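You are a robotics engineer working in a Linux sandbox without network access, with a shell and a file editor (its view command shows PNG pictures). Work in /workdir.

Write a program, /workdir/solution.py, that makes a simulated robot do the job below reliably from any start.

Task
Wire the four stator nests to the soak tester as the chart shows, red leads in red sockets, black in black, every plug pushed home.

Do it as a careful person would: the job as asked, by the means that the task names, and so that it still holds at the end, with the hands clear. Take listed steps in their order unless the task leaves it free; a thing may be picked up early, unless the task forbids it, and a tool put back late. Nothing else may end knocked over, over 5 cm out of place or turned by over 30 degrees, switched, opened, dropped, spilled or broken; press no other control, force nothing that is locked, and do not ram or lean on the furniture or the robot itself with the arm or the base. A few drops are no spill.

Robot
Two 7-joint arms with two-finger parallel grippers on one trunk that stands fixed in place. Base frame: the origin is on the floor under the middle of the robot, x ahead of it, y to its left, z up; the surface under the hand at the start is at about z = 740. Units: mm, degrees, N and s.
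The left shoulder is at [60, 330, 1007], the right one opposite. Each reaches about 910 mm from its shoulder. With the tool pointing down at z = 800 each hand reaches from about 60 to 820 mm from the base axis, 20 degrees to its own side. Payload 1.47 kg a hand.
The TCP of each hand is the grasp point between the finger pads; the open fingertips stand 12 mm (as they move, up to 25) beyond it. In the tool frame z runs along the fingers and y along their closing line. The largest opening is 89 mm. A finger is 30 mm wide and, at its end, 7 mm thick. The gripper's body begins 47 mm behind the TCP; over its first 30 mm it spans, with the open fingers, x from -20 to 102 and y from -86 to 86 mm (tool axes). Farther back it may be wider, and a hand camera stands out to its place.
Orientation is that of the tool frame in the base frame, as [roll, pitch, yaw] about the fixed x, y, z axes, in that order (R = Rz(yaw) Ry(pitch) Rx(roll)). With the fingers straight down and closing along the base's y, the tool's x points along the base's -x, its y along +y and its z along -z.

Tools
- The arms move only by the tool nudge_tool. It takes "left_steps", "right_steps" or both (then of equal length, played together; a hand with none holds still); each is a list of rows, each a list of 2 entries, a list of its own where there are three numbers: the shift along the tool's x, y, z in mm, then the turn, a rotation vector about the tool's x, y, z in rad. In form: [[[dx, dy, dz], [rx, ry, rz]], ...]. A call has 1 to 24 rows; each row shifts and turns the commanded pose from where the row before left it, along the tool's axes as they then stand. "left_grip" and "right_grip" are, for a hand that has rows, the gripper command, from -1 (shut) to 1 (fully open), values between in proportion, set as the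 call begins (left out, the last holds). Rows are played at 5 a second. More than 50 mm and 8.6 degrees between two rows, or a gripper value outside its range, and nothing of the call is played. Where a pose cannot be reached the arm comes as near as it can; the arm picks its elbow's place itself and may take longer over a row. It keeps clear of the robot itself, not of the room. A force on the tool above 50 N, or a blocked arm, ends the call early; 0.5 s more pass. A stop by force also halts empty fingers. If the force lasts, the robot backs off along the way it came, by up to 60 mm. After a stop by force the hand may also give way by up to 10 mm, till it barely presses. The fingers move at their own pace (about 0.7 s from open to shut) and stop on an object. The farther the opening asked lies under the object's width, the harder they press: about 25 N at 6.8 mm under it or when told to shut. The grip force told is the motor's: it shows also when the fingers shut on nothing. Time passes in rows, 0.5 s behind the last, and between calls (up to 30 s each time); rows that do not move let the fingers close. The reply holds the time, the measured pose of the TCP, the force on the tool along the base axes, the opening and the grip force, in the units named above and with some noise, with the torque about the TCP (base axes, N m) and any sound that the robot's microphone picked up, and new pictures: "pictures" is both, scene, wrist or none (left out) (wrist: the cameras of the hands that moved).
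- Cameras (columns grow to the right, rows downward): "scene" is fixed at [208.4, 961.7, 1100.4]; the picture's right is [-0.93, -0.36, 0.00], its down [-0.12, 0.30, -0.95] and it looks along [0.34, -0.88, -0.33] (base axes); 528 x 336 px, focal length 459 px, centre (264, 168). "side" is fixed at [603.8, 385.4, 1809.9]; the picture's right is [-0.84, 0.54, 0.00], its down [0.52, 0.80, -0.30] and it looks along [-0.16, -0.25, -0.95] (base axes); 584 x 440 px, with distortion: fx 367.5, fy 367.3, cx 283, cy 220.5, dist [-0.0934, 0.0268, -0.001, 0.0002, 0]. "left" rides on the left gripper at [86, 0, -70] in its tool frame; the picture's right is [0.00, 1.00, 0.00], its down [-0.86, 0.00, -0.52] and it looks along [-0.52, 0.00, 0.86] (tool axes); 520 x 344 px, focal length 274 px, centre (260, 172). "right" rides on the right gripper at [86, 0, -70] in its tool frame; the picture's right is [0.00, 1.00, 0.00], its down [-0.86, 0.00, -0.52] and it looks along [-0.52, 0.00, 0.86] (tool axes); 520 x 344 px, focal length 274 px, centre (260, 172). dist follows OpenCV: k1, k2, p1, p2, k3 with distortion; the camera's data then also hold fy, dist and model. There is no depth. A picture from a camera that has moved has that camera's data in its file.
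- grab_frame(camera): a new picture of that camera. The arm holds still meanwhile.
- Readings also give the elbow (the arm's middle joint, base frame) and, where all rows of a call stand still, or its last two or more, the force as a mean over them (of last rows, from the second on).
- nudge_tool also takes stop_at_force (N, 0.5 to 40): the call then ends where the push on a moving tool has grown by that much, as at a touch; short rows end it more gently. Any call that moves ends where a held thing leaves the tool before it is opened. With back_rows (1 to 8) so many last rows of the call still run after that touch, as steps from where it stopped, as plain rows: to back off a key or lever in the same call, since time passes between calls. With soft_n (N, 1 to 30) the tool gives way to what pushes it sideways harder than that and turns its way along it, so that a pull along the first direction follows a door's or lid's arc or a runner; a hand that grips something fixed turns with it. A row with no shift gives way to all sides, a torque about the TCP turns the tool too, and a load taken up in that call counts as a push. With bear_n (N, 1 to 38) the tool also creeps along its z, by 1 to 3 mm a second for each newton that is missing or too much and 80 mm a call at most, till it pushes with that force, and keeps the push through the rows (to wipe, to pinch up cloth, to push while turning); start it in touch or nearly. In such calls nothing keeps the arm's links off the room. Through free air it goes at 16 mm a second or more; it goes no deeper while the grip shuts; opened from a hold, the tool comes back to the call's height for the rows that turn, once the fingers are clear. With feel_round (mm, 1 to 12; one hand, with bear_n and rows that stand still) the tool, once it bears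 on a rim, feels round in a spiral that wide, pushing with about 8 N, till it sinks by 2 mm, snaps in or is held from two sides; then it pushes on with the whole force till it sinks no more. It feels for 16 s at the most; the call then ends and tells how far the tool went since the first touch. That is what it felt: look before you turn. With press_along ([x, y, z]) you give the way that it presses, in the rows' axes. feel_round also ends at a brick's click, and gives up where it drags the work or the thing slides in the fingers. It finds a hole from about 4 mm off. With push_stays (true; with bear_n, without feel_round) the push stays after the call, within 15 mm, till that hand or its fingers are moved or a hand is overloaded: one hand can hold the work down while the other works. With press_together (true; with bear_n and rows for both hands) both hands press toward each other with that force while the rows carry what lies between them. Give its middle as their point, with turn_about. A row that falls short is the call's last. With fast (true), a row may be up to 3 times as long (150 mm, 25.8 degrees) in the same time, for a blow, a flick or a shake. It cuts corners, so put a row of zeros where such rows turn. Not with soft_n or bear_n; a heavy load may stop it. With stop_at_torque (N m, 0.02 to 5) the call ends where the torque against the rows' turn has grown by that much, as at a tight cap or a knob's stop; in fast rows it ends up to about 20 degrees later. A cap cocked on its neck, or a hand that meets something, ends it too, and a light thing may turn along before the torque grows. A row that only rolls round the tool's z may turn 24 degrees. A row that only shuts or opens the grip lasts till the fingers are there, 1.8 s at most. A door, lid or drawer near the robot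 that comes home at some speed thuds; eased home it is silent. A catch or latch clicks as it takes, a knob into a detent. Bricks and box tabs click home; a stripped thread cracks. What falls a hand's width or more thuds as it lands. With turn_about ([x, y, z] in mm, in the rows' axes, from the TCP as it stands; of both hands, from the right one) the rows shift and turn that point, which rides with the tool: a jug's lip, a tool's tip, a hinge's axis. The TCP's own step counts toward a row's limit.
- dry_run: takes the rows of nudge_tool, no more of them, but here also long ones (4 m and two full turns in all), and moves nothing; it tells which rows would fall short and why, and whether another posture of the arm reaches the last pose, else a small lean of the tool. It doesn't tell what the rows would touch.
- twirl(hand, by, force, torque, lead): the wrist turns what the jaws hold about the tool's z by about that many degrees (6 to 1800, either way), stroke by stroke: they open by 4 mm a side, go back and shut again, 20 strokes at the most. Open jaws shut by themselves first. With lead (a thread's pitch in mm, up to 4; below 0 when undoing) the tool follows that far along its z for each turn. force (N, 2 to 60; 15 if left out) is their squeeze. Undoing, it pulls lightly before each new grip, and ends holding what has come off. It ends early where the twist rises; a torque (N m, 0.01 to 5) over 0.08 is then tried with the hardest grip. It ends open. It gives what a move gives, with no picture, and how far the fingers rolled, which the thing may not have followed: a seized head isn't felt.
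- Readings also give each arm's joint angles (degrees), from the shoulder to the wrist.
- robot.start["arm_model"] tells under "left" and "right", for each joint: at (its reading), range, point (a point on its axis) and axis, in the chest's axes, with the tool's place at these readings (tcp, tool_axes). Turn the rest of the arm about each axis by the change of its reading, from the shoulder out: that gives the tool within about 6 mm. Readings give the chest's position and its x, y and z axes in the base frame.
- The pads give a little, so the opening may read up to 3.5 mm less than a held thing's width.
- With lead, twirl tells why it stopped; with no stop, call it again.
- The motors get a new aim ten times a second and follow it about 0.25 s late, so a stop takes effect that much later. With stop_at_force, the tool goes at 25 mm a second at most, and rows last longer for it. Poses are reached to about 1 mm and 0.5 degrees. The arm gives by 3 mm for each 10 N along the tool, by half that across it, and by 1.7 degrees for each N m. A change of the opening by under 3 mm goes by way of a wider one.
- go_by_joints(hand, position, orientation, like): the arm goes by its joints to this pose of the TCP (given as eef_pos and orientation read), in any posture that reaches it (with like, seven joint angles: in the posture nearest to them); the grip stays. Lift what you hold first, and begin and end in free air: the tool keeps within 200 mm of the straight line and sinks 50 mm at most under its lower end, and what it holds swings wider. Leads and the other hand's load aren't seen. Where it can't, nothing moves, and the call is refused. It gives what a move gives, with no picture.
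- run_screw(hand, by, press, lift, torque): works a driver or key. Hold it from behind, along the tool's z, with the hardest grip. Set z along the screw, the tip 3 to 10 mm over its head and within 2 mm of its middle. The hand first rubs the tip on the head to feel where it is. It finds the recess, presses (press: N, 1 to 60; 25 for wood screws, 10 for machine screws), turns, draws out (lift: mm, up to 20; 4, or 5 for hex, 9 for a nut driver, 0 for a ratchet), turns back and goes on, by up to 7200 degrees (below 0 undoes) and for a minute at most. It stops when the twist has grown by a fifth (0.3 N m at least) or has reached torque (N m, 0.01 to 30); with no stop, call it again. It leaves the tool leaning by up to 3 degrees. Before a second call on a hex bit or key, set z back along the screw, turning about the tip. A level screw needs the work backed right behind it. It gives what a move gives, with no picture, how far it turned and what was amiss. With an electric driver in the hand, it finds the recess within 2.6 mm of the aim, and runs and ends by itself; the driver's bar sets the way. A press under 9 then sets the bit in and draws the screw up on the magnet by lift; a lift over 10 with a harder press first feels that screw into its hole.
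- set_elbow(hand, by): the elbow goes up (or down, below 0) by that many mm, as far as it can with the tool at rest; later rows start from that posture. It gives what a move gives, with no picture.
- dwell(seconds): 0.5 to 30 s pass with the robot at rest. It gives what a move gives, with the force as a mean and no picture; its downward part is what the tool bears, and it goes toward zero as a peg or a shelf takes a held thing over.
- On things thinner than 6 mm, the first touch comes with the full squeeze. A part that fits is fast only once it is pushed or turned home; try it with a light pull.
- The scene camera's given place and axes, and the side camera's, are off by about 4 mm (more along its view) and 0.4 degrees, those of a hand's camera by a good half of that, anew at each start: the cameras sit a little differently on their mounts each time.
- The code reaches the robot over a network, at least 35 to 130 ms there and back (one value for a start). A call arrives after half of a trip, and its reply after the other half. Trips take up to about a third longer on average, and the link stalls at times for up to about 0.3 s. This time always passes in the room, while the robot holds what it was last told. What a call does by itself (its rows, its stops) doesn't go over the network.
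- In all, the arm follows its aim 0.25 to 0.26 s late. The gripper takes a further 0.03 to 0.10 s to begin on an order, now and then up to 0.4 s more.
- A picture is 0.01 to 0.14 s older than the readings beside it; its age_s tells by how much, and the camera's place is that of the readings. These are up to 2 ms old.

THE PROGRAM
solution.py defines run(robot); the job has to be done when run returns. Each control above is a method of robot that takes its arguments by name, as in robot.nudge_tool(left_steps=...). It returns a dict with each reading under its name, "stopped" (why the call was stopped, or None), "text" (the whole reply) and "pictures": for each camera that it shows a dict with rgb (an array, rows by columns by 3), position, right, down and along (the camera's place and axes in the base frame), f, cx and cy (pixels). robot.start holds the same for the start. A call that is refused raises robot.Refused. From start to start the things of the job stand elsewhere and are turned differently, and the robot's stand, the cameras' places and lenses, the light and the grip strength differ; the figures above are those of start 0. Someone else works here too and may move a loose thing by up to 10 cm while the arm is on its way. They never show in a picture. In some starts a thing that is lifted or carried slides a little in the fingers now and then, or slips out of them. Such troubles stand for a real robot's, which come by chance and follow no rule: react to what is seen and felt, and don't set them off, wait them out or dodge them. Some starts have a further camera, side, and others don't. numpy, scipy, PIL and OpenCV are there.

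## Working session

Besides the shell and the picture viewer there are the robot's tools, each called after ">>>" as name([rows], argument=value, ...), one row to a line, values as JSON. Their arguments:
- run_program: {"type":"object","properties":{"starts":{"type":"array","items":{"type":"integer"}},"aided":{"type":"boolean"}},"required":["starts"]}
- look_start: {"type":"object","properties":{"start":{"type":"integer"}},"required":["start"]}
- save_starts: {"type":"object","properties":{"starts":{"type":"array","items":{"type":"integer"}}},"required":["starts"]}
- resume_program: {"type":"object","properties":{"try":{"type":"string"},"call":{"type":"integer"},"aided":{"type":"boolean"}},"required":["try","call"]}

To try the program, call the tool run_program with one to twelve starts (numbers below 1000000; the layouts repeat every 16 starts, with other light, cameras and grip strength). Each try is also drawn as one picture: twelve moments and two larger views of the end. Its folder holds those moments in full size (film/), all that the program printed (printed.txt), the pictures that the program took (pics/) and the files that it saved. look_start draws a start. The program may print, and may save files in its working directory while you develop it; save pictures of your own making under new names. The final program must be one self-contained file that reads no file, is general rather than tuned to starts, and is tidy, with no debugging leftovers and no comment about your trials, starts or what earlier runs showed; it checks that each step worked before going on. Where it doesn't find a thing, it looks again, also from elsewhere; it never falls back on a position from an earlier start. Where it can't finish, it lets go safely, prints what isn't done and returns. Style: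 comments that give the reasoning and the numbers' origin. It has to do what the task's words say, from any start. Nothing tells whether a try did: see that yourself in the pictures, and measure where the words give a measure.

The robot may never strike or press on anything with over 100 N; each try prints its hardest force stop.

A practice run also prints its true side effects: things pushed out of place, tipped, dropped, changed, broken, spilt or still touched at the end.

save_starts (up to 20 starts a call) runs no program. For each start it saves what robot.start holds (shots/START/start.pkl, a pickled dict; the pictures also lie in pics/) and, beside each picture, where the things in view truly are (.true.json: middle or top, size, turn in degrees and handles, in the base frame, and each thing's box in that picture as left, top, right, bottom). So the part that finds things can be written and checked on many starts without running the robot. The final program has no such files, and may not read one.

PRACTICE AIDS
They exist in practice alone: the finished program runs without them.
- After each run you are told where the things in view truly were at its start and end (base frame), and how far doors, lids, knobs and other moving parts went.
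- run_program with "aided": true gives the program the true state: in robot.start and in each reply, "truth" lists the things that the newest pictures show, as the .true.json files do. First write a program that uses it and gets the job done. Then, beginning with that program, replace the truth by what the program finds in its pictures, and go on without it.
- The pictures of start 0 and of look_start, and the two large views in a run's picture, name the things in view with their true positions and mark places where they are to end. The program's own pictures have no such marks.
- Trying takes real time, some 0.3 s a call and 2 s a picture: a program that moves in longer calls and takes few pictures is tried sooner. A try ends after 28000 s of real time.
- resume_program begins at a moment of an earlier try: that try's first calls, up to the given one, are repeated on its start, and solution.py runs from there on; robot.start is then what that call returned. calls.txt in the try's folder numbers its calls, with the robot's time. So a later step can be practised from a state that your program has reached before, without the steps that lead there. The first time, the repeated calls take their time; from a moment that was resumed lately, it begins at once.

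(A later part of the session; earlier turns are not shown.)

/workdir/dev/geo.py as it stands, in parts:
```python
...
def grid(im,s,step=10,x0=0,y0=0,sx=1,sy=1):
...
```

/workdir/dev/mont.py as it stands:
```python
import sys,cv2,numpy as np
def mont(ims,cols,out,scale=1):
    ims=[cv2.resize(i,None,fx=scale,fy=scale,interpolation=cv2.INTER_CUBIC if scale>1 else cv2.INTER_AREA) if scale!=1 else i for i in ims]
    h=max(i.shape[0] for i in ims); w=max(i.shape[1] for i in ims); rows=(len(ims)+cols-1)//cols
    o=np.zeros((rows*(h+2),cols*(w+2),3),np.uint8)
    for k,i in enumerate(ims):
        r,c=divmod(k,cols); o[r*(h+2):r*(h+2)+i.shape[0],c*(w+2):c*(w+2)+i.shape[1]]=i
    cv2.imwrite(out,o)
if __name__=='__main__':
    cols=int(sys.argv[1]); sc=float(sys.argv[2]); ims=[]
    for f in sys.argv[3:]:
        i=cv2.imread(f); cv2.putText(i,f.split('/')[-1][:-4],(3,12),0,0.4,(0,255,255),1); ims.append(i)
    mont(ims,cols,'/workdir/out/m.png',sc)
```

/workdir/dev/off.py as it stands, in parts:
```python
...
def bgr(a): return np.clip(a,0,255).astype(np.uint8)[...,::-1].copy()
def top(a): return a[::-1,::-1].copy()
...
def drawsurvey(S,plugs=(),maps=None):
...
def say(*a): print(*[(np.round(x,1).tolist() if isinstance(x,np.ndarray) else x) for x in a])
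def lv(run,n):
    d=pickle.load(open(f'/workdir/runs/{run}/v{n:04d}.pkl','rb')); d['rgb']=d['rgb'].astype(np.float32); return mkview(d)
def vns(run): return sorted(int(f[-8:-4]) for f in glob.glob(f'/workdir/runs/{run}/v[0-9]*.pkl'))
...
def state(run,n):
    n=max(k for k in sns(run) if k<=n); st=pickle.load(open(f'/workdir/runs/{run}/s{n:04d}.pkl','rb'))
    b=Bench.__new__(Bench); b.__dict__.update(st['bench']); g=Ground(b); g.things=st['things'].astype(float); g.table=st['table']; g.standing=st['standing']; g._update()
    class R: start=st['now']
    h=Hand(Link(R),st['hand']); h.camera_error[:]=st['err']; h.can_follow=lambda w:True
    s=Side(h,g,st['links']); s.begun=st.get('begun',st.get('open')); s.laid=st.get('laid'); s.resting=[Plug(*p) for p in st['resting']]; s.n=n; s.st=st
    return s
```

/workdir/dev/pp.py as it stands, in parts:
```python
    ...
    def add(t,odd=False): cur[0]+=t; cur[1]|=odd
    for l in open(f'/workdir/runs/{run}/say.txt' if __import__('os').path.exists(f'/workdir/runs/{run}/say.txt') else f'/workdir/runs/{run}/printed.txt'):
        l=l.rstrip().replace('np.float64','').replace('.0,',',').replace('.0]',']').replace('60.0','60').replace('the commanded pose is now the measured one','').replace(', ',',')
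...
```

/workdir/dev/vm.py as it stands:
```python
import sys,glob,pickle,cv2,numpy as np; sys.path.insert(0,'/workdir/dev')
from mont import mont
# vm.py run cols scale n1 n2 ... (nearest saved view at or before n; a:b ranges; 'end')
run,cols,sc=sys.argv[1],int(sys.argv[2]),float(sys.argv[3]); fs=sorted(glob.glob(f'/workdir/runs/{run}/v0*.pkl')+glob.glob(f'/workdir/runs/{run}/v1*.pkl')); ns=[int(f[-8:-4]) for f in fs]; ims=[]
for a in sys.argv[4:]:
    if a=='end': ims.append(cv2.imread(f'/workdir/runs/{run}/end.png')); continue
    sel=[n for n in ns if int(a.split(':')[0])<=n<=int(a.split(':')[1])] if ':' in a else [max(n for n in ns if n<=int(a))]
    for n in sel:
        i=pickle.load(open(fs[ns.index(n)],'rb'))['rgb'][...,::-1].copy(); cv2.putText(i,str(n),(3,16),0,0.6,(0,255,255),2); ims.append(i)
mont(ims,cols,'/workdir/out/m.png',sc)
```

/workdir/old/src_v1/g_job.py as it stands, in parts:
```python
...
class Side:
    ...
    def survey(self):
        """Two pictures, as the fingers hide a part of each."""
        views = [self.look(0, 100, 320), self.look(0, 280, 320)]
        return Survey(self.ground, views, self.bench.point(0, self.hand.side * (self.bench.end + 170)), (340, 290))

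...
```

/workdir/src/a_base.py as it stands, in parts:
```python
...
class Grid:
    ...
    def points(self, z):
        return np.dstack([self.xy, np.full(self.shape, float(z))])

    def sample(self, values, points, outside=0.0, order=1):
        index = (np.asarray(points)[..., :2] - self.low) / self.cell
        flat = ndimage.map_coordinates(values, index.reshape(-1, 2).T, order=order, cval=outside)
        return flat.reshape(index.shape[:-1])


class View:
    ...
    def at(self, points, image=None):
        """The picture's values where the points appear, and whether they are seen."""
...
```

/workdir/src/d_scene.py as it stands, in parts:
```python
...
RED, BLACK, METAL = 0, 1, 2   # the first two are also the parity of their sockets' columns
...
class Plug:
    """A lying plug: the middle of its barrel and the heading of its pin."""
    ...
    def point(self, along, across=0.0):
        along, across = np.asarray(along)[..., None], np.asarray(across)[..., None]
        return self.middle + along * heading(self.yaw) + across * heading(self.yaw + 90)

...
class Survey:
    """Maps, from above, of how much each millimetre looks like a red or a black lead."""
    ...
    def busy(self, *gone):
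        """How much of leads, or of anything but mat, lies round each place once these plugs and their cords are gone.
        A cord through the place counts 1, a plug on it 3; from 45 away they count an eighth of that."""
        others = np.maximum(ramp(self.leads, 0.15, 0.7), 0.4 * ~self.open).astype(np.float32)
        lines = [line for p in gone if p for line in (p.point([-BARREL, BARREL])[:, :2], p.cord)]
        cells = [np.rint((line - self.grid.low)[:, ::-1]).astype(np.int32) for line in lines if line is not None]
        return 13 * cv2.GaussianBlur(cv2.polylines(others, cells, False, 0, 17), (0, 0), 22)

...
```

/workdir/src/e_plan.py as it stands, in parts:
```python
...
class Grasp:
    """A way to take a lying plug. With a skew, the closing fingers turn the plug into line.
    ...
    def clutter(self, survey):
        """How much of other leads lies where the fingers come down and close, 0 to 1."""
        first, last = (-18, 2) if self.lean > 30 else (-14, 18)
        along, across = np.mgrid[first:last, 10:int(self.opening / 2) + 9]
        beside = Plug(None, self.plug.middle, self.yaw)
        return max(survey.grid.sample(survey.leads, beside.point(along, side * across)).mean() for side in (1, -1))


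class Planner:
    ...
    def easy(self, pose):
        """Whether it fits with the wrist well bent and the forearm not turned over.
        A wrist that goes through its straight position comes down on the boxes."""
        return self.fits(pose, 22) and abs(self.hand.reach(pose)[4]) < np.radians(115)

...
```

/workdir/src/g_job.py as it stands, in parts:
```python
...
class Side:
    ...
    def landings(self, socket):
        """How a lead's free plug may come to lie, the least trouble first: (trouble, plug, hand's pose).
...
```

View /workdir/out/m.png

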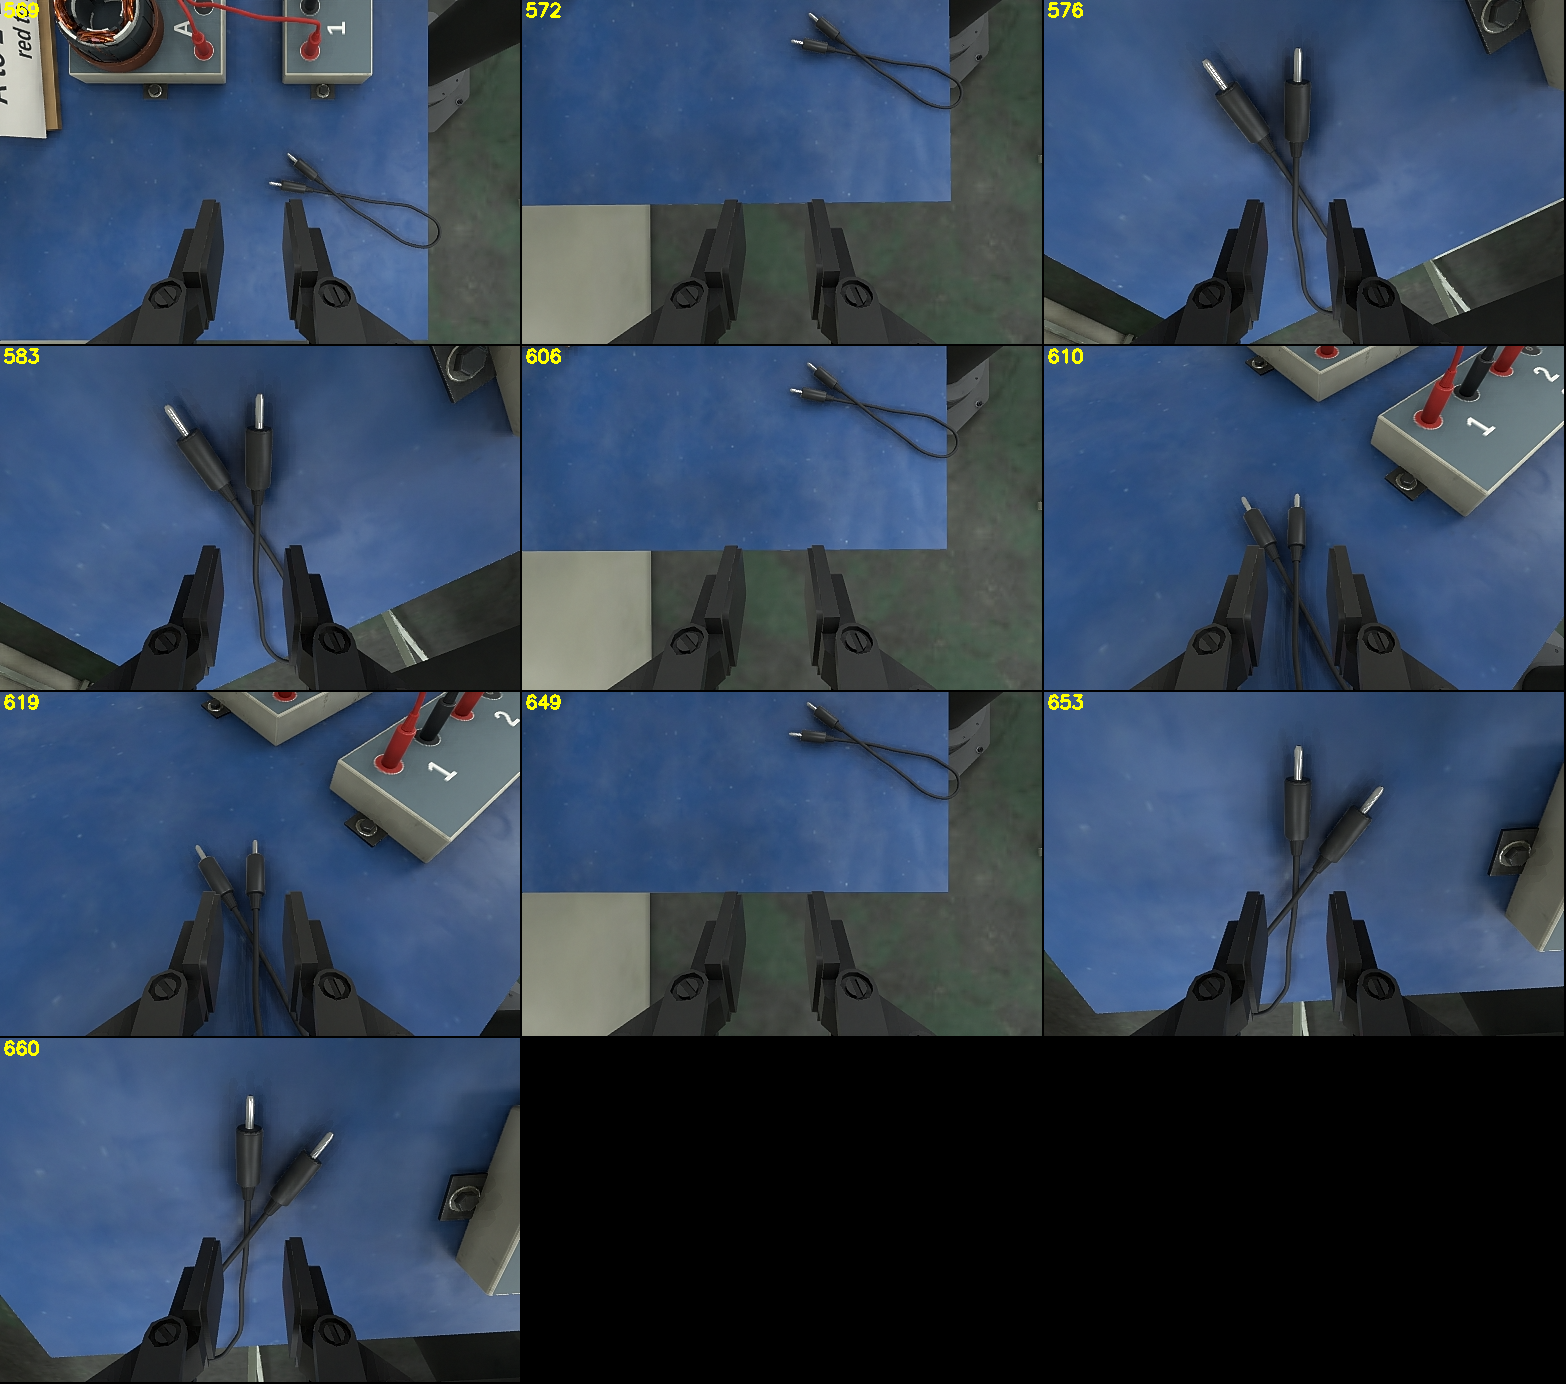

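```bash
cd /workdir && python3 - <<'E'
exec(open('/workdir/dev/off.py').read())
print([n for n in vns('020_start32') if n<570])
E
python3 dev/vm.py 020_start32 4 0.8 76 116 239 288 426 429 462 465
```

```text
[5, 8, 11, 14, 19, 22, 25, 28, 33, 36, 39, 42, 45, 48, 51, 56, 59, 62, 65, 68, 71, 76, 79, 83, 92, 100, 116, 119, 123, 141, 147, 163, 166, 170, 175, 179, 187, 201, 204, 208, 215, 219, 225, 239, 242, 246, 260, 264, 272, 288, 291, 295, 301, 307, 324, 327, 331, 338, 346, 353, 363, 370, 373, 390, 393, 397, 404, 410, 426, 429, 433, 441, 449, 462, 465, 469, 476, 482, 498, 501, 505, 511, 520, 533, 536, 540, 548, 554, 569]
```

View /workdir/out/m.png

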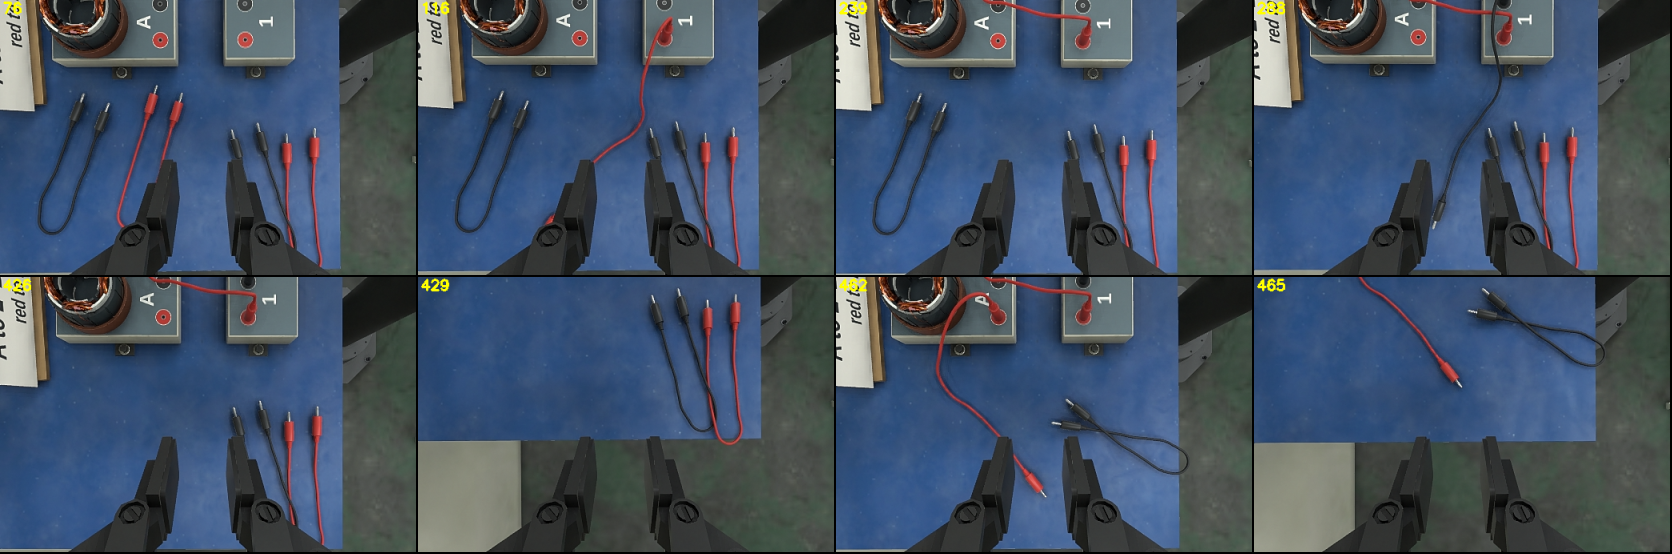

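```bash
cd /workdir && cat > dev/t23.py <<'E'
exec(open('/workdir/dev/off.py').read())
run,a,b=sys.argv[1],int(sys.argv[2]),int(sys.argv[3])
S=state(run,a); mid=S.bench.point(0,S.hand.side*(S.bench.end+190))
S.survey=Survey(S.ground,[lv(run,a),lv(run,b)],mid,(350,260)); self=S
plugs=[p for c in (RED,BLACK) for p in S.plugs(c)]
for plug in plugs:
    lead = [p.point(np.arange(-24, 28, 4))[:, :2] for p in (plug, plug.partner) if p]
    lead = np.vstack(lead + ([] if plug.cord is None else [plug.cord]))
    over = self.survey.mean[1 - plug.colour] - self.survey.mean[plug.colour]
    o=self.survey.grid.sample(over, lead)
    self.busy = self.survey.busy(plug, plug.partner)
    print(plug.colour,plug.middle.round(),'over',(o>0.4).sum(),o.max().round(2),'partner',plug.partner is not None,'score',round(plug.score,2),'cl',round(Grasp(plug).clutter(S.survey),2),'easy',S.plan.easy(Grasp(plug).pose),[(l,round(S.landings(l[0])[0][0],2)) for l in S.to_do if l[0][1]%2==plug.colour])
im=drawsurvey(S.survey,plugs)[330:640,40:300]; v=lv(run,b); g=S.survey.grid; rgb=top(bgr(v.at(g.points(S.survey.level))[0]*1.5))[330:640,40:300]
cv2.imwrite('/workdir/out/m.png',cv2.resize(np.hstack([im,rgb]),None,fx=3,fy=3))
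E
python3 dev/t23.py 020_start32 426 429
```

```text
0 [441. 397. 746.] over 1 0.91 partner True score 0.95 cl 0.0 easy True [(((1, 0), (0, 2)), np.float64(0.16))]
0 [400. 388. 746.] over 1 0.65 partner True score 0.91 cl 0.0 easy True [(((1, 0), (0, 2)), np.float64(0.16))]
1 [514. 387. 746.] over 3 1.0 partner True score 0.91 cl 0.0 easy True [(((1, 1), (0, 3)), np.float64(-0.26))]
1 [477. 379. 746.] over 5 1.0 partner True score 0.89 cl 0.0 easy True [(((1, 1), (0, 3)), np.float64(-0.26))]
```

View /workdir/out/m.png

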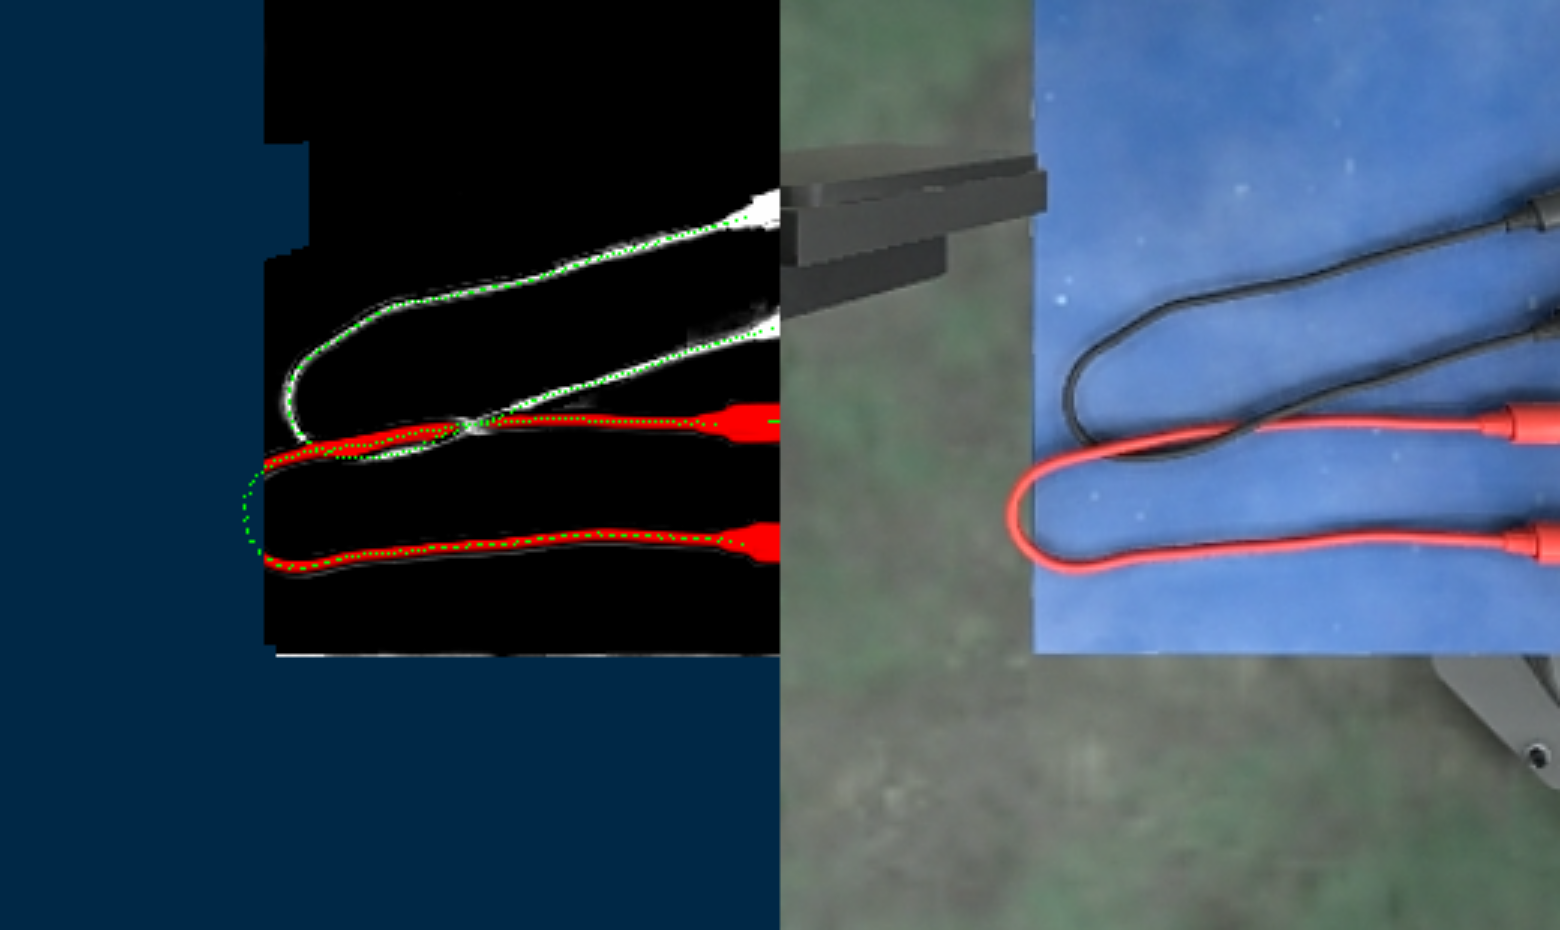

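```bash
cd /workdir && python3 dev/pp.py 016_start22 130 520 | grep -v votes | cut -c1-170; python3 - <<'E'
exec(open('/workdir/dev/off.py').read())
import re,os
ims=[]
for run in sorted(glob.glob('/workdir/runs/01[569]_start*')+glob.glob('/workdir/runs/020_start*')):
    f=run+'/say.txt'; f=f if os.path.exists(f) else run+'/printed.txt'; run=run.split('/')[-1]; last=None; k=0
    for l in open(f):
        if re.search(' (TAKE|FETCH) ',l): last=l
        if 'TROUBLE a finger' in l or 'TROUBLE the fingers do not' in l:
            k+=1
            if k>3 and k%3: continue
            n=int(last[1:].split()[0]); m=re.search(r'\[(\S+), (\S+)\] (\S+) (\S+) (\S+)',last.split('] ',1)[1]); v=lv(run,min(q for q in vns(run) if q>n))
            p=Plug(0,[float(m[1]),float(m[2]),746],float(m[3])); a,c=np.mgrid[45:-60:-0.6,45:-45:-0.6]
            im=bgr(v.at(p.point(a,c))[0]*1.6); cv2.putText(im,f'{run[-2:]} {n} {m[4]} {m[5]}',(2,12),0,0.42,(0,255,255),1); ims.append(im)
mont(ims,8,'/workdir/out/m.png',1.2)
E
```

```text
== 016_start22
 s-0.25 SP [667,530] 90 286 -0.2 > black A -130 feel [-2,5.3,-7.8] False sweep f152[-2.1,-18.4]
155 TROUBLE the plug does not snap home
170 TAKE [515,402] -111 s-2 s0 SP [509,544] 100 256 0.3 > red 1 -160 feel [0.6,0.9,-16.8] True
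205 TAKE [526,520] 130 d230/29 s0.5 > red C -160 feel [0.7,-0.7,-15.6] True
234 TAKE [684,536] 82 s0.5 SP [554,530] 90 286 -0.2 > black 1 -180 feel [-0.3,-0.6,-15.9] True
269 loose [(245,45,0.87,True),(128,172,0.59,False)] of 3 1
269 TAKE [537,488] 138 cl 0.01 s-2.25 s-1.25 > black C -160 feel [0.3,-0.5,-15] True
302 TAKE [588,349] -18 60 -30 cl 0.54 touch 11.2 touch 11.2
319 TROUBLE a finger comes down on something
336 TAKE [596,366] -24 60 -15 cl 0.31 touch 12.2 touch 12.2
353 TROUBLE a finger comes down on something
376 FETCH [588,350] -17 -25 30 cl 0.38 to [450,373] -75.0 touch 7.7 touch 7.4
395 TROUBLE a finger comes down on something
412 FETCH [594,364] -29 40 -30 cl 0.3 to [490,393] -60 touch 6.4 touch 5.7
431 TROUBLE a finger comes down on something
448 TAKE [589,350] -15 60 -30 cl 0.49
457 TROUBLE the fingers do not close well on the plug (24.2 mm)
480 FETCH [591,345] -29 20 -15 cl 0.32 to [650,373] -60 touch 9.4 touch 8.5
499 TROUBLE a finger comes down on something
516 FETCH [591,345] -28 20 -15 cl 0.32 to [650,373] -60
```

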